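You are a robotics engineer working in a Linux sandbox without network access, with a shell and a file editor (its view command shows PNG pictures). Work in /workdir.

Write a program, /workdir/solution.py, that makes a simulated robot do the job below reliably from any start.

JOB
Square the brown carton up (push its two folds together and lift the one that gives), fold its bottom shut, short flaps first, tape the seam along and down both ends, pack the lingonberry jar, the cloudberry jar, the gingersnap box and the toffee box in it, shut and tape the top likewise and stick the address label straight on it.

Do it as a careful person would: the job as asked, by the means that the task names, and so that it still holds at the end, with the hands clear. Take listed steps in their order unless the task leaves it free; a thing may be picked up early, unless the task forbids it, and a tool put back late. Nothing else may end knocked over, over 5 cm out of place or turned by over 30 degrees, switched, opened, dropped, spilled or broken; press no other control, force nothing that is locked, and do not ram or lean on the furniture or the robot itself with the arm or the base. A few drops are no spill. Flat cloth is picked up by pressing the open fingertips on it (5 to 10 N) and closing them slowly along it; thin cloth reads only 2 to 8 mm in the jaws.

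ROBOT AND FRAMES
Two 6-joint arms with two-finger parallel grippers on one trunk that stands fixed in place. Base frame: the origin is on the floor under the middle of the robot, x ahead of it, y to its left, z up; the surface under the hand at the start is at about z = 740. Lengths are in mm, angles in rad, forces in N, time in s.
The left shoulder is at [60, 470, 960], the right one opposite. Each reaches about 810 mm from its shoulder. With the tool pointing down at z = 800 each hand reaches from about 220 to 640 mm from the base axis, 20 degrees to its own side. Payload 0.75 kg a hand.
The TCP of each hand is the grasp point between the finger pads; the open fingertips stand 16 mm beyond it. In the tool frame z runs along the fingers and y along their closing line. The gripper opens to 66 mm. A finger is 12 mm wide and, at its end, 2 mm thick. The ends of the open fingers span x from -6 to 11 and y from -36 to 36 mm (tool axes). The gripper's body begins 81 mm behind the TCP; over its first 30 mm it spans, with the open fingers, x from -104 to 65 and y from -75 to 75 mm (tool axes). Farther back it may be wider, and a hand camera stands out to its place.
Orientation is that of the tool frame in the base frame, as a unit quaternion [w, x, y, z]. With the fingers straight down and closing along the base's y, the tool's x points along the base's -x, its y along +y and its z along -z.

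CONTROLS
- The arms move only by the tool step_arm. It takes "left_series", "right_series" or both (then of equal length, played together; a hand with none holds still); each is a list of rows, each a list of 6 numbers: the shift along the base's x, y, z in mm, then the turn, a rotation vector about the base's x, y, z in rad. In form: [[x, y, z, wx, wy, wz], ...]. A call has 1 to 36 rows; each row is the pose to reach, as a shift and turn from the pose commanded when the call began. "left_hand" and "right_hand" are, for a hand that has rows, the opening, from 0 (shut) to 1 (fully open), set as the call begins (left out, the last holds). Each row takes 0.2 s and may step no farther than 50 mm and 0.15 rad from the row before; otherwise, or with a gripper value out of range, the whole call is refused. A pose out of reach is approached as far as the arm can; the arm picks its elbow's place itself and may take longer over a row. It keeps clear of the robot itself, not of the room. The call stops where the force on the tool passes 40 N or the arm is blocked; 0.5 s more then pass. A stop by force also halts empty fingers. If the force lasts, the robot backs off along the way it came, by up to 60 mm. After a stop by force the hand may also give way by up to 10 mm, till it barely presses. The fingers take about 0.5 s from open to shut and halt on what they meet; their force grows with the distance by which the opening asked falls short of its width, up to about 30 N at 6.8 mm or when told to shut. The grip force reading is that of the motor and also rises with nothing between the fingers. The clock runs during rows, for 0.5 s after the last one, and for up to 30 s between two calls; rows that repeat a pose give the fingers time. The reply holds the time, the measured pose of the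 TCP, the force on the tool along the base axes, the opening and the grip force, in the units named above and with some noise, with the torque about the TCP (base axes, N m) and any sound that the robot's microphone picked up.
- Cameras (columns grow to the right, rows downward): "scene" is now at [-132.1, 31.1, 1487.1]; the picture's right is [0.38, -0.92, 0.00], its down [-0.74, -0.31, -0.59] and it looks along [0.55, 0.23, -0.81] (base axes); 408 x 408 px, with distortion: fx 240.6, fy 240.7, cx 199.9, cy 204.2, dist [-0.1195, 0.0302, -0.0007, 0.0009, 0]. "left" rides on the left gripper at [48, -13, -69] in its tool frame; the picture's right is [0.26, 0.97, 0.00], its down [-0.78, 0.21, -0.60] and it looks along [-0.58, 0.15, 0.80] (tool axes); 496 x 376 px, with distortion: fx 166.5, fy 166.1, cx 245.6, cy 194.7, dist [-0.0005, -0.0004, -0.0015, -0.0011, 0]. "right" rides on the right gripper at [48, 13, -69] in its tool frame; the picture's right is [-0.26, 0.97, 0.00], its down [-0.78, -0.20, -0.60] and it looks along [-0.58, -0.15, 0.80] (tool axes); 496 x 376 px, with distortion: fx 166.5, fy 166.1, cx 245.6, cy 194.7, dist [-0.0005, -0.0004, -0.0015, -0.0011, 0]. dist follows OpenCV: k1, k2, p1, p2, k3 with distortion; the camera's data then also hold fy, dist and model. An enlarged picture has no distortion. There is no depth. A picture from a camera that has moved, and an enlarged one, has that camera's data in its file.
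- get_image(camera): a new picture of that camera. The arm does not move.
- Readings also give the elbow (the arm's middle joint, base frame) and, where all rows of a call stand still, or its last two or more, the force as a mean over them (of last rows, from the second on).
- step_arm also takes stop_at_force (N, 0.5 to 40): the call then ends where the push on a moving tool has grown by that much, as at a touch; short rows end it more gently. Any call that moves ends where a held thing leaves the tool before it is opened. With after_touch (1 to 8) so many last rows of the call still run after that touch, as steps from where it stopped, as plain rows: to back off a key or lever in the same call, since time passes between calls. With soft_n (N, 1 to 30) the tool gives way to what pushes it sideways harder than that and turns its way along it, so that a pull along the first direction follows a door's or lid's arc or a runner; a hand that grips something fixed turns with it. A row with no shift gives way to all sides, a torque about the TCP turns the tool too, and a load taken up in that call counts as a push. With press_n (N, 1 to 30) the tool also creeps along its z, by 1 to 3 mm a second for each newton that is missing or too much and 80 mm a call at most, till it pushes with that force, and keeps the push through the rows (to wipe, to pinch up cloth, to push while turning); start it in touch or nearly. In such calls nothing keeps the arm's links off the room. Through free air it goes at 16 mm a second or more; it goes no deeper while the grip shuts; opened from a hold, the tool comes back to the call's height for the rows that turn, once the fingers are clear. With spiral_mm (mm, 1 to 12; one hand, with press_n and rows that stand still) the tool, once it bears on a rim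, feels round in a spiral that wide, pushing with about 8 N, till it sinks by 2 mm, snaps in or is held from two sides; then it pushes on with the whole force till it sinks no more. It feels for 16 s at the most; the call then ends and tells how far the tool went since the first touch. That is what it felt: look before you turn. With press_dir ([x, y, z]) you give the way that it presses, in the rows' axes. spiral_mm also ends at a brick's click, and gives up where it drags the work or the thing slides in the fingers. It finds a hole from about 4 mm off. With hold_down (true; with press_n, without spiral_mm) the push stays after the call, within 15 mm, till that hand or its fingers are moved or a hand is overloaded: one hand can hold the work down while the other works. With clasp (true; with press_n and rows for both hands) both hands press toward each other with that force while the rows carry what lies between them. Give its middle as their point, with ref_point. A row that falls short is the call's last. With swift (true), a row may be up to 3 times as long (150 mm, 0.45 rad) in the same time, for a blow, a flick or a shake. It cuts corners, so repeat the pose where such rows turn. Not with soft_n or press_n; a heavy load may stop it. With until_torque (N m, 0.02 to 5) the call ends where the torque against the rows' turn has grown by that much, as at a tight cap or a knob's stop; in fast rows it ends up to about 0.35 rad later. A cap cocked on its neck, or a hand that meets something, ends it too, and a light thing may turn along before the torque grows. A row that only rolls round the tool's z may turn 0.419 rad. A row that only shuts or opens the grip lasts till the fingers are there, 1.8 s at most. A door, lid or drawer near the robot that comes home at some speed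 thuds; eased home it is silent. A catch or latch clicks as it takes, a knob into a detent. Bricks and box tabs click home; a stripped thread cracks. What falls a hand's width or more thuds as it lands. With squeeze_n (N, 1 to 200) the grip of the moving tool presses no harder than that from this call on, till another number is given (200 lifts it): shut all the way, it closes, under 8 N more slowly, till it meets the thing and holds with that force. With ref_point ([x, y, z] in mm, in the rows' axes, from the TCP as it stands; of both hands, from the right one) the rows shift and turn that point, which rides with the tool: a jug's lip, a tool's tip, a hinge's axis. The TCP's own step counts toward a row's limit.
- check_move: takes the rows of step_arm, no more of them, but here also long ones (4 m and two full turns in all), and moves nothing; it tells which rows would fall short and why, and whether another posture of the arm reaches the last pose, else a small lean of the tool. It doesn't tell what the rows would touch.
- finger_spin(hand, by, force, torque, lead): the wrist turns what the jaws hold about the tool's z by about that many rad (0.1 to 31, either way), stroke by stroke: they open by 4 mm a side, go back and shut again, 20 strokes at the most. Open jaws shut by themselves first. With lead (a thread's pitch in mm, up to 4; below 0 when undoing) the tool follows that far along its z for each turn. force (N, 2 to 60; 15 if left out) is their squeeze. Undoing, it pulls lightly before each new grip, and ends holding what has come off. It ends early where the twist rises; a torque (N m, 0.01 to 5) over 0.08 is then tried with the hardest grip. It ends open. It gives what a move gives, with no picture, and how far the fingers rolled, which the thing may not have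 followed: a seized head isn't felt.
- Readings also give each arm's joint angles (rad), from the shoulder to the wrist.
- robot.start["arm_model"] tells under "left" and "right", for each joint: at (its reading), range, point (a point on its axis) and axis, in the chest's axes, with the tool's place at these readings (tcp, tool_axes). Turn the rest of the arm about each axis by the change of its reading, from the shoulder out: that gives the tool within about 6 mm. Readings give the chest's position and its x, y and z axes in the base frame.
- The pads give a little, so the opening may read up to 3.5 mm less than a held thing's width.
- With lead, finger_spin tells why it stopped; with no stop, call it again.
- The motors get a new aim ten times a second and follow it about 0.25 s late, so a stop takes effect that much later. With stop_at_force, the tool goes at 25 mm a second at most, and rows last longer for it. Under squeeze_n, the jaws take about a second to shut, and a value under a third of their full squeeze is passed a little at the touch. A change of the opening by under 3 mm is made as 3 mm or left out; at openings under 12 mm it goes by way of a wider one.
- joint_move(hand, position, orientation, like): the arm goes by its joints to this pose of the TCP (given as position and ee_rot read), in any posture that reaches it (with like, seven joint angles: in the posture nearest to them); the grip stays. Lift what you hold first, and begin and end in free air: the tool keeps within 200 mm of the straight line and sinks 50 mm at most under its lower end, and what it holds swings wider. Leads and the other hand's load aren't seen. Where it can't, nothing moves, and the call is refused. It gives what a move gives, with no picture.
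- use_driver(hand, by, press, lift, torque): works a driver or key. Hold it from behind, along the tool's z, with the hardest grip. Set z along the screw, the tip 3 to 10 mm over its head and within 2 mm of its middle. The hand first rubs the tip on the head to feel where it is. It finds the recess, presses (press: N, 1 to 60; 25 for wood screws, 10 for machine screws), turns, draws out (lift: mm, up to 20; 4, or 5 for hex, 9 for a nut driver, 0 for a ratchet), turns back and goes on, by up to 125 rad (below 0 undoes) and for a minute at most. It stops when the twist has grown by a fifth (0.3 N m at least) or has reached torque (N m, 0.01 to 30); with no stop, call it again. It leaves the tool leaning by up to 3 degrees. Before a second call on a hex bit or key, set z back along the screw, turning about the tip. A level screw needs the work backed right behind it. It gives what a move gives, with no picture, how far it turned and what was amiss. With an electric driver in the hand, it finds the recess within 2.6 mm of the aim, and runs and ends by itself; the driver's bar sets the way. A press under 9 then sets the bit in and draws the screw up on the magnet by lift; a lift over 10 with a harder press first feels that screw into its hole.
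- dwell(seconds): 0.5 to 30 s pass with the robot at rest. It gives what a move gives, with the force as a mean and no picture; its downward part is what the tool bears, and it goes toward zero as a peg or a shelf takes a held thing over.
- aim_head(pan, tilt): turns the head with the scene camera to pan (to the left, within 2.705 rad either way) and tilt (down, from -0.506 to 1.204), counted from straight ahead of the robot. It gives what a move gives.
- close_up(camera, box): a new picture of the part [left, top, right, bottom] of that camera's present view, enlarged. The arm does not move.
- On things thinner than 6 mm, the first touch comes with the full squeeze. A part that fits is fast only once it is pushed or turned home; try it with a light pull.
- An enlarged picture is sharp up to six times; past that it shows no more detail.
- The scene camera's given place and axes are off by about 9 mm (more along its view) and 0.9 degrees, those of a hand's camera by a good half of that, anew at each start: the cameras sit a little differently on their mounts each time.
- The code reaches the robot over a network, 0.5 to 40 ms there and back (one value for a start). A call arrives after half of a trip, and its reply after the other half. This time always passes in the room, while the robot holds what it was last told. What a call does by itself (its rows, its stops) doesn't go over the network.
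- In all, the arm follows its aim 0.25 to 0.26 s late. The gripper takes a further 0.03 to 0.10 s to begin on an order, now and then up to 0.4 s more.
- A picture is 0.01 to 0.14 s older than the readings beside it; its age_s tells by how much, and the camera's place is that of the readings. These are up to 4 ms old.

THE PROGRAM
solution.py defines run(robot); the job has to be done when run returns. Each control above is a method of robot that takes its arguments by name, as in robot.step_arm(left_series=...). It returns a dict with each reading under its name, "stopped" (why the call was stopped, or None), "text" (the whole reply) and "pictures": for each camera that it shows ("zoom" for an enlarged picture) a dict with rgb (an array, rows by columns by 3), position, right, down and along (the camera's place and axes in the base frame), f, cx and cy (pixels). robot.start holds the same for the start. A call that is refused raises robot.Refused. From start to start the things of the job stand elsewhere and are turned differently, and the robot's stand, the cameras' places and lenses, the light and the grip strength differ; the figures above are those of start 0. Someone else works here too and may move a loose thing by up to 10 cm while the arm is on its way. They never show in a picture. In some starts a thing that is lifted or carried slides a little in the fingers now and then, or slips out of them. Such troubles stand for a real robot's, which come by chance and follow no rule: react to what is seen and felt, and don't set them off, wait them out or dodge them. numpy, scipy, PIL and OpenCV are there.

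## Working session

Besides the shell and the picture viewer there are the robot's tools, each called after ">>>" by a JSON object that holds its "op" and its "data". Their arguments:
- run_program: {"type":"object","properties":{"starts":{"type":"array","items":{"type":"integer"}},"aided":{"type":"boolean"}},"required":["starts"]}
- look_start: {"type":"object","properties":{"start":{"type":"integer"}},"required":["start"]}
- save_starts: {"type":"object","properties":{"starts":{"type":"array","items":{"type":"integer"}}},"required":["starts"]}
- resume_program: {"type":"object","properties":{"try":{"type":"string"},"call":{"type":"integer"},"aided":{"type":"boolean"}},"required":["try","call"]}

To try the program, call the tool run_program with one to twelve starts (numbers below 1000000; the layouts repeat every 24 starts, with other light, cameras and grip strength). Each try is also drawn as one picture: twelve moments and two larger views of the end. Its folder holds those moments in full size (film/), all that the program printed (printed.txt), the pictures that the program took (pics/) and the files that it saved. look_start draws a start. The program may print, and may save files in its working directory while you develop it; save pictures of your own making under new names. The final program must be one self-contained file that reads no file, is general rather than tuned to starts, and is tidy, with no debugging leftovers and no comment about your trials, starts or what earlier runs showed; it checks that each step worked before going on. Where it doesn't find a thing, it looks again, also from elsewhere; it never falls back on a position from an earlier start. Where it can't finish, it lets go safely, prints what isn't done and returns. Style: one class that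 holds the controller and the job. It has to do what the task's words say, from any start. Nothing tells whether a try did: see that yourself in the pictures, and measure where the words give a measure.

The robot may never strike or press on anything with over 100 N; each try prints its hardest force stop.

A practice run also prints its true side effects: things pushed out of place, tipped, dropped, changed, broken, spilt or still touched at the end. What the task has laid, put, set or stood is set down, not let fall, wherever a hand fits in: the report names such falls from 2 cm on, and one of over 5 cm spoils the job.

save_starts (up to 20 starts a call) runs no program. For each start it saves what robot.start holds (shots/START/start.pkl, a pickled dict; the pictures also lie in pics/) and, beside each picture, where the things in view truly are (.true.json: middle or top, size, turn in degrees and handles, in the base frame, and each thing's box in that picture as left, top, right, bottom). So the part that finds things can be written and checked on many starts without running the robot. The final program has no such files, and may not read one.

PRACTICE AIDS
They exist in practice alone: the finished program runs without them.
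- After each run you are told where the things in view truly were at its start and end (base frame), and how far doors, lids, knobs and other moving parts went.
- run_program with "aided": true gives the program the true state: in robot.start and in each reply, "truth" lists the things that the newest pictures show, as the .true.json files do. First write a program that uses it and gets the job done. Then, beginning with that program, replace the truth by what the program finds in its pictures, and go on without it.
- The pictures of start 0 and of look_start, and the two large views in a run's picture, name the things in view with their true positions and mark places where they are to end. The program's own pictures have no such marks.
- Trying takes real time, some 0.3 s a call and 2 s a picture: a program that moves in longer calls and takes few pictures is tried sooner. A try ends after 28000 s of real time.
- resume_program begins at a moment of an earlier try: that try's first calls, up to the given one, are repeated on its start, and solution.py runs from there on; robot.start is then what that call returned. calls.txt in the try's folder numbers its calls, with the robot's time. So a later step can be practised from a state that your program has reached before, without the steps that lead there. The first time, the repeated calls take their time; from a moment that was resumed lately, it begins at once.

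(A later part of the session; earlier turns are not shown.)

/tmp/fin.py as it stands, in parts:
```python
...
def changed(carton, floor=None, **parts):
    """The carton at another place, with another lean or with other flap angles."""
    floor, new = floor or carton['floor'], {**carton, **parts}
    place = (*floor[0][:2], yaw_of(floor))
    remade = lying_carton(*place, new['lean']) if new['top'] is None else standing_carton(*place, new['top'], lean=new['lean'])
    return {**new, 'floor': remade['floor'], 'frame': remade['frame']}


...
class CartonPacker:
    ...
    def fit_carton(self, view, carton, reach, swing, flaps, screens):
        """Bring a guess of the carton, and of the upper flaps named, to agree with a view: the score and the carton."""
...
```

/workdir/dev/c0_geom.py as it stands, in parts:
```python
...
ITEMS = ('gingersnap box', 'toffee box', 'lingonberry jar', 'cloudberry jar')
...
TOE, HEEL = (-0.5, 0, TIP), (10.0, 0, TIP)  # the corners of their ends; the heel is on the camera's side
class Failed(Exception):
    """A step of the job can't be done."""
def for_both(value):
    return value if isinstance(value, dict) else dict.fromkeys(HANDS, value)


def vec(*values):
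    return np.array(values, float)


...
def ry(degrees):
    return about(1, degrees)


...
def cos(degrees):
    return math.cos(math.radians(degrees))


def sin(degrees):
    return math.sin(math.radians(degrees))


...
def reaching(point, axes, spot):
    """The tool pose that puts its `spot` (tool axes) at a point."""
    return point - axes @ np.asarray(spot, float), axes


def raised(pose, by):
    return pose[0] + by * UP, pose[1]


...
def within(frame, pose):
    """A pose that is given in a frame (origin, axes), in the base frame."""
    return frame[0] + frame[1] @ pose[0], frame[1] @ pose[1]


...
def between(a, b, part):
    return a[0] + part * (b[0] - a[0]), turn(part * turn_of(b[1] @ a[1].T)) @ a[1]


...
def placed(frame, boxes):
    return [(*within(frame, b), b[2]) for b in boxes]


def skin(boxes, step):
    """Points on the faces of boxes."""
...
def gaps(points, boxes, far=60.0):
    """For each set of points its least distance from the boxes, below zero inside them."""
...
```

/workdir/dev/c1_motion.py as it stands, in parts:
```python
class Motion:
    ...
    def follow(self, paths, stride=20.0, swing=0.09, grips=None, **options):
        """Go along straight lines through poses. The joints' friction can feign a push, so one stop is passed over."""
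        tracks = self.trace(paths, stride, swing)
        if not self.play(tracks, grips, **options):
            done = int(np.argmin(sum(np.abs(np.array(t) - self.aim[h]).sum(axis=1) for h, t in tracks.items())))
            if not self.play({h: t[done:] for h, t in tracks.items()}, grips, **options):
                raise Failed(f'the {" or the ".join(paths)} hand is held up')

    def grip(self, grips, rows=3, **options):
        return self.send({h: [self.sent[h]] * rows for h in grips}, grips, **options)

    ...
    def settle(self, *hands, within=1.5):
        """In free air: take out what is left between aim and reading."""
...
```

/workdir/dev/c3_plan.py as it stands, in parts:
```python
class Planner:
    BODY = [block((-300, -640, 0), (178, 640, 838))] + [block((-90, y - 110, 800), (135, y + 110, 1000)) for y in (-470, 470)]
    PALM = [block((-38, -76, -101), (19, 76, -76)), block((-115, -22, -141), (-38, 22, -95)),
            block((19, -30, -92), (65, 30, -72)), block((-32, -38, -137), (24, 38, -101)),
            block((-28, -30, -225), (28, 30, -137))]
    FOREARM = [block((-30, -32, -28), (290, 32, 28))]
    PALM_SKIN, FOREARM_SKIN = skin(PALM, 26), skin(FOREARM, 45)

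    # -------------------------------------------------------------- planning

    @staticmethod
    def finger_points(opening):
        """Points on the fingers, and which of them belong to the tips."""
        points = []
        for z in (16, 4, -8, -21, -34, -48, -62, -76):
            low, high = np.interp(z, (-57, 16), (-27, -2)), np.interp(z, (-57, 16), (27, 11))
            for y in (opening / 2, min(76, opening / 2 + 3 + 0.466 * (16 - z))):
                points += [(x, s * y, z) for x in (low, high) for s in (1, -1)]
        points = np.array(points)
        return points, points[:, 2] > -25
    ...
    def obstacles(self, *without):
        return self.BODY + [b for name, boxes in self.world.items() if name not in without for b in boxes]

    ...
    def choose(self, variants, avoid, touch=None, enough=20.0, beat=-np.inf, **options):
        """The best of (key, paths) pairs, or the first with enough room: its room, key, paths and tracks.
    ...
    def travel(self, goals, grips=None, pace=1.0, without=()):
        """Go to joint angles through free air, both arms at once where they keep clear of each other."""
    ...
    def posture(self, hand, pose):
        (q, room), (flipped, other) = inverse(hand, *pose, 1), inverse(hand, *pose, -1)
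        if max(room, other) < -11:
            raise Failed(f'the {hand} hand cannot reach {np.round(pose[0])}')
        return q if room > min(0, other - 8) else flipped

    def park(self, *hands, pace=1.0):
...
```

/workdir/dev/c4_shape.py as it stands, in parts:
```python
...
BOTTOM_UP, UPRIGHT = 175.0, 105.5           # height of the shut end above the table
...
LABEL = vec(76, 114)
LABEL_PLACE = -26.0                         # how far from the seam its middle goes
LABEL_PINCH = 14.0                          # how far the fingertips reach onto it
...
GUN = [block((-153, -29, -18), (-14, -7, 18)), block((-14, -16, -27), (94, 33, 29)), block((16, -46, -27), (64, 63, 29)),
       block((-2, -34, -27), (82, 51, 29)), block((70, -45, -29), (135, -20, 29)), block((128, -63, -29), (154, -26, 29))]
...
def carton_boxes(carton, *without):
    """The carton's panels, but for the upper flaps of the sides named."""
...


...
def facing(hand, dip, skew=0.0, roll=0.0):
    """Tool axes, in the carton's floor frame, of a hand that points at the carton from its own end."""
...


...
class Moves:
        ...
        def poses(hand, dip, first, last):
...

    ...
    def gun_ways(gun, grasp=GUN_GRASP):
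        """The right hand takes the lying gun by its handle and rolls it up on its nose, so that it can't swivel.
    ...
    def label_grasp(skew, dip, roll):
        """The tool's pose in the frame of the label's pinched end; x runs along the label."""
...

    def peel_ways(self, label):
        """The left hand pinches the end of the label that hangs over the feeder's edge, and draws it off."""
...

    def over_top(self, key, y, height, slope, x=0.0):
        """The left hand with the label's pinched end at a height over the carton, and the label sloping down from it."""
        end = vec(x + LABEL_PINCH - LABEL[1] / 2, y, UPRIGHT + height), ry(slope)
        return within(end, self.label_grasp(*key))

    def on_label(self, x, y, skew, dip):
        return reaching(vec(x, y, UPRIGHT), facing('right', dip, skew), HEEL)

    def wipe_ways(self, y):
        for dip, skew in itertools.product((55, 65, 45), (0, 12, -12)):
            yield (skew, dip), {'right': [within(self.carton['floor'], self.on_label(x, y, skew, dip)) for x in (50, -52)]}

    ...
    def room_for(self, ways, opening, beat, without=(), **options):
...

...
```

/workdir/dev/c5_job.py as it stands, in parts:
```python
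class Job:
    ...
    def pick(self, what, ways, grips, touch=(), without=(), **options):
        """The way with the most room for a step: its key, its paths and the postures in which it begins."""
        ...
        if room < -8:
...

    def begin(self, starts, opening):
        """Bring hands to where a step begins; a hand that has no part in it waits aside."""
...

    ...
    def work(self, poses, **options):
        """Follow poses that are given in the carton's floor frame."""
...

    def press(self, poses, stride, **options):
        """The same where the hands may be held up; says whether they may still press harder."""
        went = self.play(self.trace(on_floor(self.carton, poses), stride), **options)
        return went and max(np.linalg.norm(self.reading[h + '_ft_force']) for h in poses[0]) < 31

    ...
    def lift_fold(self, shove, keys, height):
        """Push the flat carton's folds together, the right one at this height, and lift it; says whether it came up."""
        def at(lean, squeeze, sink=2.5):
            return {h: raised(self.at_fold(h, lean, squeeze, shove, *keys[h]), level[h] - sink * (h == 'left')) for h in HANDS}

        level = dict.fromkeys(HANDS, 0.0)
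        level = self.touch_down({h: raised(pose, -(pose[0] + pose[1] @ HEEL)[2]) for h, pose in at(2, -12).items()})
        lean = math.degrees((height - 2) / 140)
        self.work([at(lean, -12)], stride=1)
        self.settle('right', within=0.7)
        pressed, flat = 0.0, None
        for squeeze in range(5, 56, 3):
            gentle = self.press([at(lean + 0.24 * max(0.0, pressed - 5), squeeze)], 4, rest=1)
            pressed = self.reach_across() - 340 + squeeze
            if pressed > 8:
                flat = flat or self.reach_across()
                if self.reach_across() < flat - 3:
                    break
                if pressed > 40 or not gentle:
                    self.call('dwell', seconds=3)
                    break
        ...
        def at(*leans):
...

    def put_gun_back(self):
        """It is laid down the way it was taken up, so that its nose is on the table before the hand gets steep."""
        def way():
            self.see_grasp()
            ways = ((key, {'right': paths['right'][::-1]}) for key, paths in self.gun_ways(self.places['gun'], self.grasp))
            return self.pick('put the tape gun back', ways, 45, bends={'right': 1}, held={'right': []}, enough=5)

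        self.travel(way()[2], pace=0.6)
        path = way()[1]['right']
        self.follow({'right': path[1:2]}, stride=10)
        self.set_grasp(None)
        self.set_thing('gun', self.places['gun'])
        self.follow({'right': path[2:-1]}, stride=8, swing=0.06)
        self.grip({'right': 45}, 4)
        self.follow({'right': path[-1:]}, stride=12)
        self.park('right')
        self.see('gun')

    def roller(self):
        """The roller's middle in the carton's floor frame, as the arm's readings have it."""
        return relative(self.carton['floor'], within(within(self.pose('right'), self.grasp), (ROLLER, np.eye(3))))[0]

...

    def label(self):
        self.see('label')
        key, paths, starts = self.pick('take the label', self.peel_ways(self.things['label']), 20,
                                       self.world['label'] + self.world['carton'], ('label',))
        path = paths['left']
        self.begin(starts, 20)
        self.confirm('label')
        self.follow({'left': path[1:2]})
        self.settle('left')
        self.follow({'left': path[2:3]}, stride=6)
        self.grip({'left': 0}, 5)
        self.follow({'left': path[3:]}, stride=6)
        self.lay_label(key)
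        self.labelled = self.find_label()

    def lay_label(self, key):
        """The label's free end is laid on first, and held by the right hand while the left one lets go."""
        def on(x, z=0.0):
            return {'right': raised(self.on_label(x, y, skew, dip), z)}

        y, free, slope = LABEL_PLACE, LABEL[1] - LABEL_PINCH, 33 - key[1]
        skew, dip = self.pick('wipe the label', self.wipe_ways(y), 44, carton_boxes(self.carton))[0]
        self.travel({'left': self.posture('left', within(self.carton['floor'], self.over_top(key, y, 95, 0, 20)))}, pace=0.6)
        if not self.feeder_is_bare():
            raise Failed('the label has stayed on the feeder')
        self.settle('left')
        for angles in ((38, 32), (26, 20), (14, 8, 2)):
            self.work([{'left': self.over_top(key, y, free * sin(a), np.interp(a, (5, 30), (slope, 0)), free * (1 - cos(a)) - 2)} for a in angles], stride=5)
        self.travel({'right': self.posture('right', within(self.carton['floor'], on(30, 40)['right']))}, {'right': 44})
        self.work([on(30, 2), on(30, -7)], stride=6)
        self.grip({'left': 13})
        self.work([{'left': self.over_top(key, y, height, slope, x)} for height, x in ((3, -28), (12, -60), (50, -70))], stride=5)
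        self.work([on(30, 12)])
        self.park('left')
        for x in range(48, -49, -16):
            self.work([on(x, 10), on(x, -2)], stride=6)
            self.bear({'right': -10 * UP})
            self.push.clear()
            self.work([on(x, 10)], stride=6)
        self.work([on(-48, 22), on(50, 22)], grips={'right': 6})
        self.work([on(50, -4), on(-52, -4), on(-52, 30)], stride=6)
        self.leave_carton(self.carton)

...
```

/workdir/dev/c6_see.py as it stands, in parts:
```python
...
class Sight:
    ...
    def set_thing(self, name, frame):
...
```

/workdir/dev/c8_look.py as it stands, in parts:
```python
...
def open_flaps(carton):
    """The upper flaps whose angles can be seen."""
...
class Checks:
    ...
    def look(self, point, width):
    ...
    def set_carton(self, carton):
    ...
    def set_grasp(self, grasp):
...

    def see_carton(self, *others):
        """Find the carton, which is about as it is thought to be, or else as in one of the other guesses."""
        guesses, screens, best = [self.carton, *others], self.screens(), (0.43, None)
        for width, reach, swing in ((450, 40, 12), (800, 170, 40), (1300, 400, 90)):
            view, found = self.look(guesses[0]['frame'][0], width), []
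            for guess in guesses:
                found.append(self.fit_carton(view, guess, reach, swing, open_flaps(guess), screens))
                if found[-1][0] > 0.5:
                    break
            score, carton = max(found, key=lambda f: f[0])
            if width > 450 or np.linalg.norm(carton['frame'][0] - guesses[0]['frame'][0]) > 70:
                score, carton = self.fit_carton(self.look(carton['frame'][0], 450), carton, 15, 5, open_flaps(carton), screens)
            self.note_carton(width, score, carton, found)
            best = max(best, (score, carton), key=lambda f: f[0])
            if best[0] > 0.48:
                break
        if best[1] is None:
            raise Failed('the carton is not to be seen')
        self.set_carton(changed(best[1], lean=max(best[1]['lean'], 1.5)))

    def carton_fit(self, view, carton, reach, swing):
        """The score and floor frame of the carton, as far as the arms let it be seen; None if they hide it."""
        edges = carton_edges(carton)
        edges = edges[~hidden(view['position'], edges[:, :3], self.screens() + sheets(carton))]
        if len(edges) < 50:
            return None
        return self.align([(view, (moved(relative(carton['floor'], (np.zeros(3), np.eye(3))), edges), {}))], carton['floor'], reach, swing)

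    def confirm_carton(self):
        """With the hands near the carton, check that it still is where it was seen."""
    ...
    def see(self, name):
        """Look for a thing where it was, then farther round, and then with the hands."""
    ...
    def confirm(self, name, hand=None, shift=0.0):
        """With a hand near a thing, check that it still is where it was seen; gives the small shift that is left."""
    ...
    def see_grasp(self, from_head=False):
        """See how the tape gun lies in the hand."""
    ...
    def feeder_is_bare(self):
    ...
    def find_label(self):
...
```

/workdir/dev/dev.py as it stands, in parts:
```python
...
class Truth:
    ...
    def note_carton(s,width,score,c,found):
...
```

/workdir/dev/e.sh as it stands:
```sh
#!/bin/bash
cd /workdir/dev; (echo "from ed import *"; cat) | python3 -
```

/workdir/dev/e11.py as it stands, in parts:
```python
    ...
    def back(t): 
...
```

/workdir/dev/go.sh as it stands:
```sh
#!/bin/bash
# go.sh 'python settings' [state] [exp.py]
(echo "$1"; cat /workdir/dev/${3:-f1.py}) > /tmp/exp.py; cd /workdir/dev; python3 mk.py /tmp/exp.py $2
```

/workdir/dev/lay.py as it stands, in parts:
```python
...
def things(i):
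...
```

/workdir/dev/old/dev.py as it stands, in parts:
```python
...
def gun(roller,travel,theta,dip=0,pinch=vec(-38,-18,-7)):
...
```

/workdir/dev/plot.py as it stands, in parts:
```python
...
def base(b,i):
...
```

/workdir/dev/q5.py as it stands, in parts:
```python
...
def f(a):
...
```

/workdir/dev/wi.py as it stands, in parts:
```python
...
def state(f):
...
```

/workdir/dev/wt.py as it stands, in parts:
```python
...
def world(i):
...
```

```bash
cd /workdir/dev; ./e.sh <<'EOF'
sub('c5_job.py','''        self.settle('right', within=0.7)
        pressed, flat''','''        self.settle('right', within=0.7)
        self.work([{'left': at(lean, 0)['left']}], stride=4)
        self.slack['left'] *= 0.3       # its joints' friction holds the left hand, and would add to the force that is read
        pressed, flat''')
sub('c5_job.py',"for h in poses[0]) < 31","for h in poses[0]) < 33")
sub('c3_plan.py',"(135, y + 110, 1000)","(147, y + 110, 1000)")
between('c5_job.py','    def put_gun_back(','    def roller(','''    def put_gun_back(self):
        """It is laid down the way it was taken up, so that its nose is on the table before the hand gets steep."""
        def way():
            self.see_grasp()
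            return self.pick('put the tape gun back', self.gun_ways_back(self.places['gun']), 45, bends={'right': 1}, held={'right': []}, enough=5)

        self.travel(way()[2], pace=0.6)
        place, paths, _ = way()
        path = paths['right']
        self.follow({'right': path[1:2]}, stride=10)
        self.set_grasp(None)
        self.set_thing('gun', place)
        self.follow({'right': path[2:-1]}, stride=8, swing=0.06)
        self.grip({'right': 45}, 4)
        self.follow({'right': path[-1:]}, stride=12)
        self.park('right')
        self.see('gun')

''')
sub('c4_shape.py','''    @staticmethod
    def item_grasp''','''    def gun_ways_back(self, gun):
        """To where the gun lay, or a little farther from the robot's base."""
        places = [(gun[0] + vec(shift, 0, 0), gun[1]) for shift in (0, 11, 22)]
        places = [p for p in places if p is places[0] or gaps(skin(placed(p, GUN), 20)[None], self.obstacles('gun'))[0] > 8]
        for ways in zip(*[self.gun_ways(place, self.grasp) for place in places]):
            for place, (_, paths) in zip(places, ways):
                yield place, {'right': paths['right'][::-1]}

    @staticmethod
    def item_grasp''')
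between('c8_look.py','    def see_carton(','    def carton_fit(','''    def see_carton(self, *others):
        """Find the carton, which is about as it is thought to be, or else as in one of the other guesses."""
        guesses, screens, best = [self.carton, *others], self.screens(), (0.35, None)
        for width, reach, swing in ((450, 40, 12), (800, 170, 40), (1300, 400, 90)):
            view, found = self.look(guesses[0]['frame'][0], width), []
            for guess in guesses:
                found.append(self.fit_carton(view, guess, reach, swing, open_flaps(guess), screens))
                if found[-1][0] > 0.5:
                    break
            score, carton = max(found, key=lambda f: f[0])
            moved_by = np.linalg.norm(carton['frame'][0] - guesses[0]['frame'][0])
            if width > 450 or moved_by > 70:
                score, carton = self.fit_carton(self.look(carton['frame'][0], 450), carton, 15, 5, open_flaps(carton), screens)
            self.note_carton(width, score, carton, found)
            if gaps(carton['frame'][0][None, None], self.obstacles('carton', *ITEMS))[0] > 30:
                best = max(best, (score - 0.06 * (moved_by > 200), carton), key=lambda f: f[0])
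            if best[0] > 0.48:
                break
        if best[1] is None:
            raise Failed('the carton is not to be seen')
        self.set_carton(changed(best[1], lean=max(best[1]['lean'], 1.5)))

''')
between('c5_job.py',"        skew, dip = self.pick('wipe the label'","        self.settle('left')\n        for angles",'''        self.travel({'left': self.posture('left', within(self.carton['floor'], self.over_top(key, y, 95, 0, -100)))}, pace=0.6)
        if not self.feeder_is_bare():
            raise Failed('the label has stayed on the feeder')
        try:
            self.confirm_carton()
        except Failed:
            self.see_carton()
        skew, dip = self.pick('wipe the label', self.wipe_ways(y), 44, carton_boxes(self.carton))[0]
        self.work([{'left': self.over_top(key, y, 95, 0, 20)}])
''')
EOF
grep -n -B1 -A12 "def set_thing" c6_see.py | cut -c1-170; grep -n -A8 "def pick" dev.py; grep -n -A10 "^def gaps" c0_geom.py; python3 - <<'EOF'
from wi import *
b=state('../runs/116_start149/at539.pkl'); print([(k,[(x[0].round(),x[2]) for x in v]) for k,v in b.world.items() if k=='leaflet'], gaps(vec(738,-64,790)[None,None],b.obstacles('carton')))
EOF
```

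```text
201-
202:    def set_thing(self, name, frame):
203-        self.things[name] = frame
204-        if name == 'carton':
205-            self.set_carton(lying_carton(*frame[0][:2], yaw_of(frame), 2.0))
206-        else:
207-            self.world[name] = item_boxes(name, frame) if name in ITEMS else placed(frame, BULK[name])
208-
209-    def survey(self, pictures):
210-        """Find everything on the table."""
211-        view = self.chart([self.corrected('scene', p) for p in pictures])
212-        self.wood.setdefault('scene', self.wood_colour([view['rgb'][150:430, 150:900]]))
213-        view = self.prepared(view)
214-        self.find_table_edge(view)
123:    def pick(s,what,ways,grips,touch=(),without=(),**options):
124-        choose=s.choose; got=[]
125-        def spy(*a,**k): got.append(choose(*a,**k)); return got[-1]
126-        s.choose=spy
127-        try: return super().pick(what,ways,grips,touch,without,**options)
128-        finally:
129-            del s.choose
130-            if got and got[-1][0]<9: print('   pick',what,'%.0f'%got[-1][0],str(got[-1][1])[:70])
131-    def next_step(s):
231:def gaps(points, boxes, far=60.0):
232-    """For each set of points its least distance from the boxes, below zero inside them."""
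233-    least = np.full(len(points), far)
234-    low, high = points.min(axis=1), points.max(axis=1)
235-    for middle, axes, half in boxes:
236-        extent = np.abs(axes) @ half + far
237-        near = ((low < middle + extent) & (high > middle - extent)).all(axis=1)
238-        if near.any():
239-            d = np.abs((points[near] - middle) @ axes) - half
240-            outside = np.maximum(d, 0)
241-            distance = np.sqrt(np.einsum('ijk,ijk->ij', outside, outside))
[('leaflet', [(array([ 712., -172.,  873.]), array([215.,  10., 140.]))])] [35.8]
```

```bash
cd /workdir/dev; ./e.sh <<'EOF'
sub('c8_look.py',"self.obstacles('carton', *ITEMS))[0] > 30:","self.obstacles('carton', 'board', 'gun', *ITEMS))[0] > 45:")
EOF
sed -i 's/str(got\[-1\]\[1\])\[:70\])/str(got[-1][1])[:70] if "gun back" not in what else "")/' dev.py; ./go.sh 'MISHAPS=4'; python3 mock.py 12 v | grep -v "^==" | tail -12 | cut -c1-150
```

```text
98s cpu 33
   pick fold the short flaps 7 {'left': (0,), 'right': (-22,)}
Mishap: the left hand cannot reach [ 309. -108.  857.].
Mishap: the left hand cannot reach [ 309. -108.  857.].
Mishap: the left hand cannot reach [ 309. -108.  857.].
Mishap: the left hand cannot reach [ 309. -108.  857.].
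Mishap: the left hand cannot reach [ 309. -108.  857.].

MOCK unreachable left [ 322.1 -123.2  912.5]
MOCK unreachable left [ 320.8 -121.6  909.7]
MOCK unreachable left [ 319.5 -120.1  906.8]
MOCK unreachable left [ 316.6 -116.7  899.6]
MOCK unreachable left [ 315.1 -114.8  895.3]
MOCK unreachable left [ 313.9 -113.4  890.8]
MOCK unreachable left [ 312.7 -112.   886.4]
MOCK unreachable left [ 322.4 -123.9  913.9]
MOCK unreachable left [ 314.2 -114.   892.4]
MOCK unreachable left [ 313.1 -112.7  888.1]
MOCK unreachable left [ 322.3 -123.5  913.6]
MOCK unreachable left [ 321.  -122.   910.7]
MOCK unreachable left [ 319.8 -120.4  907.8]
MOCK unreachable left [ 315.3 -115.2  896.3]
MOCK unreachable left [ 314.1 -113.7  891.9]
MOCK unreachable left [ 312.9 -112.3  887.4]
MOCK unreachable left [ 322.4 -123.8  913.9]
MOCK unreachable left [ 314.2 -114.   892.3]
MOCK unreachable left [ 313.  -112.6  888. ]
MOCK unreachable left [ 322.3 -123.5  913.5]
MOCK unreachable left [ 321.  -122.   910.7]
MOCK unreachable left [ 319.8 -120.4  907.8]
MOCK unreachable left [ 315.3 -115.2  896.3]
MOCK unreachable left [ 314.1 -113.7  891.8]
MOCK unreachable left [ 312.9 -112.3  887.4]
Traceback (most recent call last):
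  File "/workdir/solution.py", line 1939, in label
    self.lay_label(key)
    ~~~~~~~~~~~~~~^^^^^
  File "/workdir/solution.py", line 1959, in lay_label
    self.work([{'left': self.over_top(key, y, free * sin(a), np.interp(a, (5, 30), (slope, 0)), free * (1 - cos(a)) - 2)} for a in angles], stride=5)
    ~~~~~~~~~^^^^^^^^^^^^^^^^^^^^^^^^^^^^^^^^^^^^^^^^^^^^^^^^^^^^^^^^^^^^^^^^^^^^^^^^^^^^^^^^^^^^^^^^^^^^^^^^^^^^^^^^^^^^^^^^^^^^^^^^^^^^^^^^^^^^^^^^
  File "/workdir/solution.py", line 1466, in work
    self.follow(on_floor(self.carton, poses), **options)
    ~~~~~~~~~~~^^^^^^^^^^^^^^^^^^^^^^^^^^^^^^^^^^^^^^^^^
  File "/workdir/solution.py", line 435, in follow
    tracks = self.trace(paths, stride, swing)
  File "/workdir/solution.py", line 429, in trace
    raise Failed(f'the {hand} hand cannot reach {np.round(paths[hand][-1][0])}')
<run_path>.Failed: the left hand cannot reach [ 309. -108.  857.]

During handling of the above exception, another exception occurred:

Traceback (most recent call last):
  File "/workdir/solution.py", line 2743, in run
    if type(robot).__name__=='Mock': return f(robot)
                                            ~^^^^^^^
  File "/workdir/solution.py", line 2764, in run
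    B(robot).run()
    ~~~~~~~~~~~~^^
  File "/workdir/solution.py", line 2054, in run
    self.do_job()
    ~~~~~~~~~~~^^
  File "/workdir/solution.py", line 2040, in do_job
    self.let_everything_go()
    ~~~~~~~~~~~~~~~~~~~~~~^^
  File "/workdir/solution.py", line 2722, in let_everything_go
    if s.mishaps>MISHAPS: raise KeyError('mishaps')
                          ^^^^^^^^^^^^^^^^^^^^^^^^^
KeyError: 'mishaps'
```

```bash
cd /workdir/dev; ./e.sh <<'EOF'
between('c4_shape.py','    def over_top(','    def on_label(','''    def laying_way(self, key):
        """The left hand brings the label over the carton, lays it on from its free end, and draws back."""
        free, slope = LABEL[1] - LABEL_PINCH, 33 - key[1]
        stations = [(-100, 95, 0), (20, 95, 0),
                    *[(free * (1 - cos(a)) - 2, free * sin(a), np.interp(a, (5, 30), (slope, 0))) for a in range(38, 1, -6)],
                    (-28, 3, slope), (-60, 12, slope), (-70, 50, slope)]
        ends = [(vec(x + LABEL_PINCH - LABEL[1] / 2, LABEL_PLACE, UPRIGHT + height), ry(tilt)) for x, height, tilt in stations]
        return [(key, {'left': [within(self.carton['floor'], within(end, self.label_grasp(*key))) for end in ends]})]

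''')
sub('c4_shape.py','''    def on_label(self, x, y, skew, dip):
        return reaching(vec(x, y, UPRIGHT), facing('right', dip, skew), HEEL)

    def wipe_ways(self, y):''','''    @staticmethod
    def on_label(x, skew, dip):
        return reaching(vec(x, LABEL_PLACE, UPRIGHT), facing('right', dip, skew), HEEL)

    def wipe_ways(self):''')
sub('c4_shape.py','self.on_label(x, y, skew, dip)) for x in (50, -52)','self.on_label(x, skew, dip)) for x in (50, -52)')
between('c5_job.py','    def label(self):',"        self.work([on(30, 12)])",'''    def label(self):
        self.see('label')
        ways = dict(self.peel_ways(self.things['label']))
        rooms = {key: self.room_for(self.laying_way(key), 0, -50) for key in ways}
        key, paths, starts = self.pick('take the label', [way for way in ways.items() if rooms[way[0]] >= min(6, max(rooms.values()) - 3)], 20,
                                       self.world['label'] + self.world['carton'], ('label',))
        path = paths['left']
        self.begin(starts, 20)
        self.confirm('label')
        self.follow({'left': path[1:2]})
        self.settle('left')
        self.follow({'left': path[2:3]}, stride=6)
        self.grip({'left': 0}, 5)
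        self.follow({'left': path[3:]}, stride=6)
        self.travel(self.pick('lay the label on', self.laying_way(key), 0)[2], pace=0.6)
        if not self.feeder_is_bare():
            raise Failed('the label has stayed on the feeder')
        try:
            self.confirm_carton()
        except Failed:
            self.see_carton()
        self.lay_label(self.laying_way(key)[0][1]['left'])
        self.labelled = self.find_label()

    def lay_label(self, path):
        """The right hand holds the label while the left one lets go, and then pats and wipes it on."""
        def on(x, z=0.0):
            return {'right': raised(self.on_label(x, skew, dip), z)}

        skew, dip = self.pick('wipe the label', self.wipe_ways(), 44, carton_boxes(self.carton))[0]
        self.follow({'left': path[1:2]})
        self.settle('left')
        for part in (path[2:4], path[4:6], path[6:9]):
            self.follow({'left': part}, stride=5)
        self.travel({'right': self.posture('right', within(self.carton['floor'], on(30, 40)['right']))}, {'right': 44})
        self.work([on(30, 2), on(30, -7)], stride=6)
        self.grip({'left': 13})
        self.follow({'left': path[9:]}, stride=5)
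''')
EOF
cat > y8.py <<'EOF'
from wi import *
import glob
for f in sorted(glob.glob('../runs/11[56]*/at*.pkl')):
    b=state(f)
    if len(b.taped)==2:
        ways=dict(b.peel_ways(b.things['label']))
        rooms={k:b.room_for(b.laying_way(k),0,-50) for k in ways}
        peel={k:b.choose([(k,w)],b.obstacles('carton','label'),b.world['label']+b.world['carton'],openings=for_both(20))[0] for k,w in ways.items()}
        print(f[8:],[(k,round(max(-99,rooms[k])),round(peel[k])) for k in ways if k[2]==90 and min(rooms[k],peel[k])>-5])
EOF
python3 y8.py | cut -c1-250; ./go.sh 'MISHAPS=4'; python3 mock.py 12 v 2>&1| grep -v "^==" | tail -5 | cut -c1-150
```

```text
115_start150/at736.pkl [((0, 12, 90), 6, 12), ((-15, 12, 90), 4, 12), ((15, 12, 90), -4, 12), ((-30, 12, 90), 40, 12), ((-45, 12, 90), 32, 12), ((0, 20, 90), 6, 27), ((-15, 20, 90), 2, 27), ((15, 20, 90), -2, 27), ((-30, 20, 90), 40, 22), ((-45, 20, 
115_start152/at576.pkl [((0, 12, 90), 1, -2), ((-15, 12, 90), 1, 2), ((-30, 12, 90), 25, 12), ((-45, 12, 90), 35, 12), ((0, 20, 90), 1, -2), ((-15, 20, 90), 0, 3), ((-30, 20, 90), 27, 22), ((-45, 20, 90), 33, 16)]
116_start147/at540.pkl [((0, 12, 90), 0, 2), ((-15, 12, 90), 1, 12), ((-30, 12, 90), 23, 12), ((-45, 12, 90), 35, 12), ((0, 20, 90), 0, 4), ((-15, 20, 90), 0, 27), ((-30, 20, 90), 26, 22), ((-45, 20, 90), 33, 16)]
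116_start149/at539.pkl [((0, 12, 90), 1, 20), ((-15, 12, 90), 5, 12), ((-30, 12, 90), 29, 12), ((-45, 12, 90), 35, 12), ((0, 20, 90), 1, 31), ((-15, 20, 90), 3, 27), ((-30, 20, 90), 32, 22), ((-45, 20, 90), 33, 16)]
116_start157/at576.pkl [((0, 12, 90), 6, 7), ((15, 12, 90), -4, 7), ((-30, 12, 90), 28, 12), ((-45, 12, 90), 18, 12), ((0, 20, 90), 6, 27), ((15, 20, 90), -2, 11), ((-30, 20, 90), 27, 22), ((-45, 20, 90), 16, 16)]
116_start158/at543.pkl [((0, 12, 90), 1, 12), ((-15, 12, 90), 3, 12), ((-30, 12, 90), 30, 12), ((-45, 12, 90), 33, 14), ((0, 20, 90), 1, 27), ((-15, 20, 90), 1, 27), ((-30, 20, 90), 33, 22), ((-45, 20, 90), 32, 16)]
116_start159/at533.pkl [((0, 12, 90), 4, 12), ((-15, 12, 90), 4, 12), ((15, 12, 90), -4, 12), ((-30, 12, 90), 38, 12), ((-45, 12, 90), 33, 12), ((0, 20, 90), 4, 27), ((-15, 20, 90), 2, 27), ((15, 20, 90), -2, 27), ((-30, 20, 90), 40, 22), ((-45, 20, 
   pick clasp the carton 7 {'left': (0, 56), 'right': (55, 33)}
   pick carry the carton 9 6
   pick fold the short flaps 7 {'left': (0,), 'right': (-22,)}
The carton is packed, taped and labelled.
 mock ok, 956 s
```

```bash
cd /workdir/dev; ./e.sh <<'EOF'
sub('c5_job.py',"min(6, max(rooms.values()) - 3)]","min(-3, max(rooms.values()))]")
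EOF
./go.sh 'MISHAPS=4'; python3 mock.py 19 v 2>&1| grep -v "^==" | tail -3 | cut -c1-150
```

```text
   pick lay the label on 1 (-15, 20, 90)
The carton is packed, taped and labelled.
 mock ok, 930 s
```

>>> {"op": "run_program", "data": {"starts": [151,154,156,155,160,161,162,163,165,166,167,146], "aided": true}}

```text
start 151: the program ran to its end; ended at 1534 s after 780 calls; force stops 1, the hardest at 40 N; side effects: parcel board was pushed out of place; picture: runs/117_start151/film.png
truly, at the start (base frame, mm): brown carton middle [352.0, -208.0, 742.0], turned -103.0 degrees; lingonberry jar middle [360.0, 133.0, 781.0], turned -94.0 degrees; brown carton inside top [309.0, -198.0, 813.0], turned -103.0 degrees; cloudberry jar middle [352.0, 23.0, 781.0], turned -94.0 degrees; gingersnap box middle [273.0, 139.0, 768.0], turned -94.0 degrees; toffee box middle [265.0, 29.0, 765.0], turned -94.0 degrees; address label middle [467.0, 62.0, 815.0], turned -88.0 degrees; preserve board middle [314.0, 81.0, 744.0], turned -94.0 degrees; brown carton left wall middle [359.0, -178.0, 748.0], turned to 2.0 degrees (shut 90.0, open 0.0); brown carton back wall middle [322.0, -344.0, 751.0], turned to 178.0 degrees (shut 90.0, open 0.0); brown carton left top flap middle [439.0, -196.0, 748.0], turned to 0.0 degrees (shut 90.0, open 0.0); brown carton front top flap middle [437.0, -227.0, 742.0], turned to 0.0 degrees (shut 90.0, open 0.0); brown carton back top flap middle [406.0, -363.0, 751.0], turned to 0.0 degrees (shut 90.0, open 0.0); brown carton left bottom flap middle [278.0, -161.0, 748.0], turned to 0.0 degrees (shut 90.0, open 0.0); brown carton front bottom flap middle [268.0, -189.0, 742.0], turned to 0.0 degrees (shut 90.0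, open 0.0); brown carton back bottom flap middle [238.0, -326.0, 751.0], turned to 0.0 degrees (shut 90.0, open 0.0)
truly, at the end (base frame, mm): brown carton middle [437.0, -56.0, 792.0], turned -55.0 degrees; lingonberry jar middle [355.0, -122.0, 777.0], turned -47.0 degrees; address label middle [467.0, 62.0, 815.0], turned -88.0 degrees; blue tape gun middle [378.0, -583.0, 769.0], turned 9.0 degrees
truly, parts that move: brown carton left wall turns from 90 (shut) to 0 (open) degrees: 2 at the start, 2 to 135.1 on the way, 87.3 at the end; brown carton back wall turns from 90 (shut) to 0 (open) degrees: 178 at the start, 45 to 178 on the way, 92.7 at the end; brown carton left top flap turns from 90 (shut) to 0 (open) degrees: 0 at the start, 0 to 135.9 on the way, 90 at the end; brown carton front top flap turns from 90 (shut) to 0 (open) degrees: 0 at the start, -111 to 90.8 on the way, 90.4 at the end; brown carton back top flap turns from 90 (shut) to 0 (open) degrees: 0 at the start, -112.3 to 90.5 on the way, 90.3 at the end; brown carton left bottom flap turns from 90 (shut) to 0 (open) degrees: 0 at the start, 0 to 152 on the way, 89.8 at the end; brown carton front bottom flap turns from 90 (shut) to 0 (open) degrees: 0 at the start, -3.9 to 90.4 on the way, 90.1 at the end; brown carton back bottom flap turns from 90 (shut) to 0 (open) degrees: 0 at the start, -1.9 to 90.4 on the way, 90.1 at the end
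END

start 154: the program ran to its end; ended at 971 s after 506 calls; force stops 1, the hardest at 40 N; side effects: none; picture: runs/117_start154/film.png
truly, at the start (base frame, mm): brown carton middle [390.0, -224.0, 742.0], turned -64.0 degrees; lingonberry jar middle [351.0, 146.0, 781.0], turned -93.0 degrees; brown carton inside top [350.0, -244.0, 813.0], turned -64.0 degrees; cloudberry jar middle [346.0, 37.0, 781.0], turned -93.0 degrees; gingersnap box middle [264.0, 150.0, 768.0], turned -93.0 degrees; toffee box middle [259.0, 40.0, 765.0], turned -93.0 degrees; address label middle [458.0, 92.0, 815.0], turned -87.0 degrees; preserve board middle [306.0, 93.0, 744.0], turned -93.0 degrees; label feeder middle [484.0, 93.0, 777.0], turned -87.0 degrees; brown carton left wall middle [376.0, -197.0, 748.0], turned to 2.0 degrees (shut 90.0, open 0.0); brown carton left bottom flap middle [302.0, -234.0, 748.0], turned to 0.0 degrees (shut 90.0, open 0.0); brown carton front bottom flap middle [312.0, -262.0, 742.0], turned to 0.0 degrees (shut 90.0, open 0.0); brown carton left top flap middle [450.0, -161.0, 748.0], turned to 0.0 degrees (shut 90.0, open 0.0); brown carton front top flap middle [467.0, -186.0, 742.0], turned to 0.0 degrees (shut 90.0, open 0.0); brown carton back wall middle [452.0, -349.0, 751.0], turned to 178.0 degrees (shut 90.0, open 0.0); brown carton back bottom flap middle [374.0, -388.0, 751.0], turned to 0.0 degrees (shut 90.0, open 0.0)
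truly, at the end (base frame, mm): brown carton middle [376.0, -122.0, 792.0], turned 0.0 degrees; lingonberry jar middle [383.0, -211.0, 777.0], turned 12.0 degrees; cloudberry jar middle [382.0, -157.0, 776.0], turned -133.0 degrees; toffee box middle [444.0, -159.0, 765.0], turned 91.0 degrees; address label middle [458.0, 94.0, 815.0], turned -88.0 degrees; brown carton back top flap middle [379.0, -269.0, 879.0], turned to -4.8 degrees (shut 90.0, open 0.0); blue tape gun middle [425.0, -594.0, 769.0], turned 5.0 degrees; brown carton back wall middle [379.0, -266.0, 792.0], turned to 90.9 degrees (shut 90.0, open 0.0); brown carton left top flap middle [310.0, -194.0, 847.0], turned to 77.9 degrees (shut 90.0, open 0.0); brown carton right top flap middle [444.0, -194.0, 845.0], turned to 80.5 degrees (shut 90.0, open 0.0); brown carton left wall middle [275.0, -195.0, 792.0], turned to 89.1 degrees (shut 90.0, open 0.0)
truly, parts that move: brown carton left wall turns from 90 (shut) to 0 (open) degrees: 2 at the start, 2 to 135.1 on the way, 89.1 at the end; brown carton left bottom flap turns from 90 (shut) to 0 (open) degrees: 0 at the start, 0 to 147.9 on the way, 89.7 at the end; brown carton front bottom flap turns from 90 (shut) to 0 (open) degrees: 0 at the start, -2.3 to 90.4 on the way, 90.1 at the end; brown carton left top flap turns from 90 (shut) to 0 (open) degrees: 0 at the start, -0.6 to 135.8 on the way, 77.9 at the end; brown carton front top flap turns from 90 (shut) to 0 (open) degrees: 0 at the start, -106.5 to 4.8 on the way, -50.6 at the end; brown carton back wall turns from 90 (shut) to 0 (open) degrees: 178 at the start, 45 to 178 on the way, 90.9 at the end; brown carton back bottom flap turns from 90 (shut) to 0 (open) degrees: 0 at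 the start, -1.7 to 90.5 on the way, 89.1 at the end; brown carton back top flap turns from 90 (shut) to 0 (open) degrees: 0 at the start, -115.8 to 15.6 on the way, -4.8 at the end
END

start 156: the program ran to its end; ended at 1392 s after 721 calls; force stops 0; side effects: none; picture: runs/117_start156/film.png
truly, at the start (base frame, mm): brown carton middle [307.0, -49.0, 742.0], turned -79.0 degrees; lingonberry jar middle [232.0, 338.0, 781.0], turned 84.0 degrees; brown carton inside top [263.0, -58.0, 813.0], turned -79.0 degrees; cloudberry jar middle [244.0, 447.0, 781.0], turned 84.0 degrees; gingersnap box middle [318.0, 328.0, 768.0], turned 84.0 degrees; toffee box middle [331.0, 438.0, 765.0], turned 84.0 degrees; address label middle [446.0, 340.0, 815.0], turned -113.0 degrees; brown carton left wall middle [301.0, -20.0, 748.0], turned to 2.0 degrees (shut 90.0, open 0.0); brown carton left bottom flap middle [220.0, -35.0, 748.0], turned to 0.0 degrees (shut 90.0, open 0.0); brown carton left top flap middle [382.0, -4.0, 748.0], turned to 0.0 degrees (shut 90.0, open 0.0); brown carton front bottom flap middle [222.0, -66.0, 742.0], turned to 0.0 degrees (shut 90.0, open 0.0); brown carton front top flap middle [392.0, -33.0, 742.0], turned to 0.0 degrees (shut 90.0, open 0.0); preserve board middle [280.0, 388.0, 744.0], turned 84.0 degrees; brown carton back wall middle [333.0, -187.0, 751.0], turned to 178.0 degrees (shut 90.0, open 0.0); brown carton back bottom flap middle [248.0, -203.0, 751.0], turned to 0.0 degrees (shut 90.0, open 0.0); brown carton back top flap middle [418.0, -171.0, 751.0], turned to 0.0 degrees (shut 90.0, open 0.0)
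truly, at the end (base frame, mm): brown carton middle [418.0, -92.0, 792.0], turned -55.0 degrees; cloudberry jar middle [340.0, -152.0, 776.0], turned 59.0 degrees; address label middle [340.0, -145.0, 845.0], turned -149.0 degrees; blue tape gun middle [333.0, -372.0, 769.0], turned 19.0 degrees; preserve board middle [280.0, 388.0, 744.0], turned 83.0 degrees; yellow t-shirt middle [557.0, -569.0, 781.0], its own corners (two of the hem, then the upper outer ends) [[561.0, -633.0, 745.0], [561.0, -580.0, 745.0], [661.0, -548.0, 745.0], [482.0, -626.0, 745.0]], the middle of its top edge [569.0, -503.0, 746.0], 18% lying open; label feeder middle [470.0, 330.0, 777.0], turned -113.0 degrees; brown carton right top flap middle [398.0, -191.0, 839.0], turned to 89.9 degrees (shut 90.0, open 0.0); washing tub middle [570.0, -577.0, 775.0], turned 0.0 degrees; brown carton right wall middle [419.0, -220.0, 792.0], turned to 87.2 degrees (shut 90.0, open 0.0); brown carton back top flap middle [333.0, -159.0, 843.0], turned to 90.3 degrees (shut 90.0, open 0.0)
truly, parts that move: brown carton left wall turns from 90 (shut) to 0 (open) degrees: 2 at the start, 2 to 135.1 on the way, 87.2 at the end; brown carton left bottom flap turns from 90 (shut) to 0 (open) degrees: 0 at the start, 0 to 155.8 on the way, 89.7 at the end; brown carton left top flap turns from 90 (shut) to 0 (open) degrees: 0 at the start, 0 to 138.4 on the way, 89.9 at the end; brown carton front bottom flap turns from 90 (shut) to 0 (open) degrees: 0 at the start, -1.8 to 90.4 on the way, 90.1 at the end; brown carton front top flap turns from 90 (shut) to 0 (open) degrees: 0 at the start, -103.8 to 90.7 on the way, 90.2 at the end; brown carton back wall turns from 90 (shut) to 0 (open) degrees: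 178 at the start, 45 to 178 on the way, 92.8 at the end; brown carton back bottom flap turns from 90 (shut) to 0 (open) degrees: 0 at the start, -1.8 to 90.5 on the way, 90 at the end; brown carton back top flap turns from 90 (shut) to 0 (open) degrees: 0 at the start, -112.2 to 90.4 on the way, 90.3 at the end
END

start 155: the program ran to its end; ended at 876 s after 490 calls; force stops 0; side effects: none; picture: runs/117_start155/film.png
truly, at the start (base frame, mm): brown carton middle [335.0, -137.0, 742.0], turned -113.0 degrees; lingonberry jar middle [312.0, 190.0, 781.0], turned -89.0 degrees; brown carton inside top [294.0, -120.0, 813.0], turned -113.0 degrees; cloudberry jar middle [314.0, 80.0, 781.0], turned -89.0 degrees; gingersnap box middle [225.0, 189.0, 768.0], turned -89.0 degrees; toffee box middle [227.0, 79.0, 765.0], turned -89.0 degrees; address label middle [427.0, 140.0, 815.0], turned -93.0 degrees; label feeder middle [452.0, 138.0, 777.0], turned -93.0 degrees; preserve board middle [271.0, 134.0, 744.0], turned -89.0 degrees; brown carton left wall middle [346.0, -109.0, 748.0], turned to 2.0 degrees (shut 90.0, open 0.0); brown carton left bottom flap middle [271.0, -77.0, 748.0], turned to 0.0 degrees (shut 90.0, open 0.0); brown carton front bottom flap middle [255.0, -103.0, 742.0], turned to 0.0 degrees (shut 90.0, open 0.0); brown carton left top flap middle [422.0, -141.0, 748.0], turned to 0.0 degrees (shut 90.0, open 0.0); brown carton front top flap middle [414.0, -171.0, 742.0], turned to 0.0 degrees (shut 90.0, open 0.0); brown carton back wall middle [280.0, -266.0, 751.0], turned to 178.0 degrees (shut 90.0, open 0.0); brown carton back bottom flap middle [201.0, -232.0, 751.0], turned to 0.0 degrees (shut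 90.0, open 0.0)
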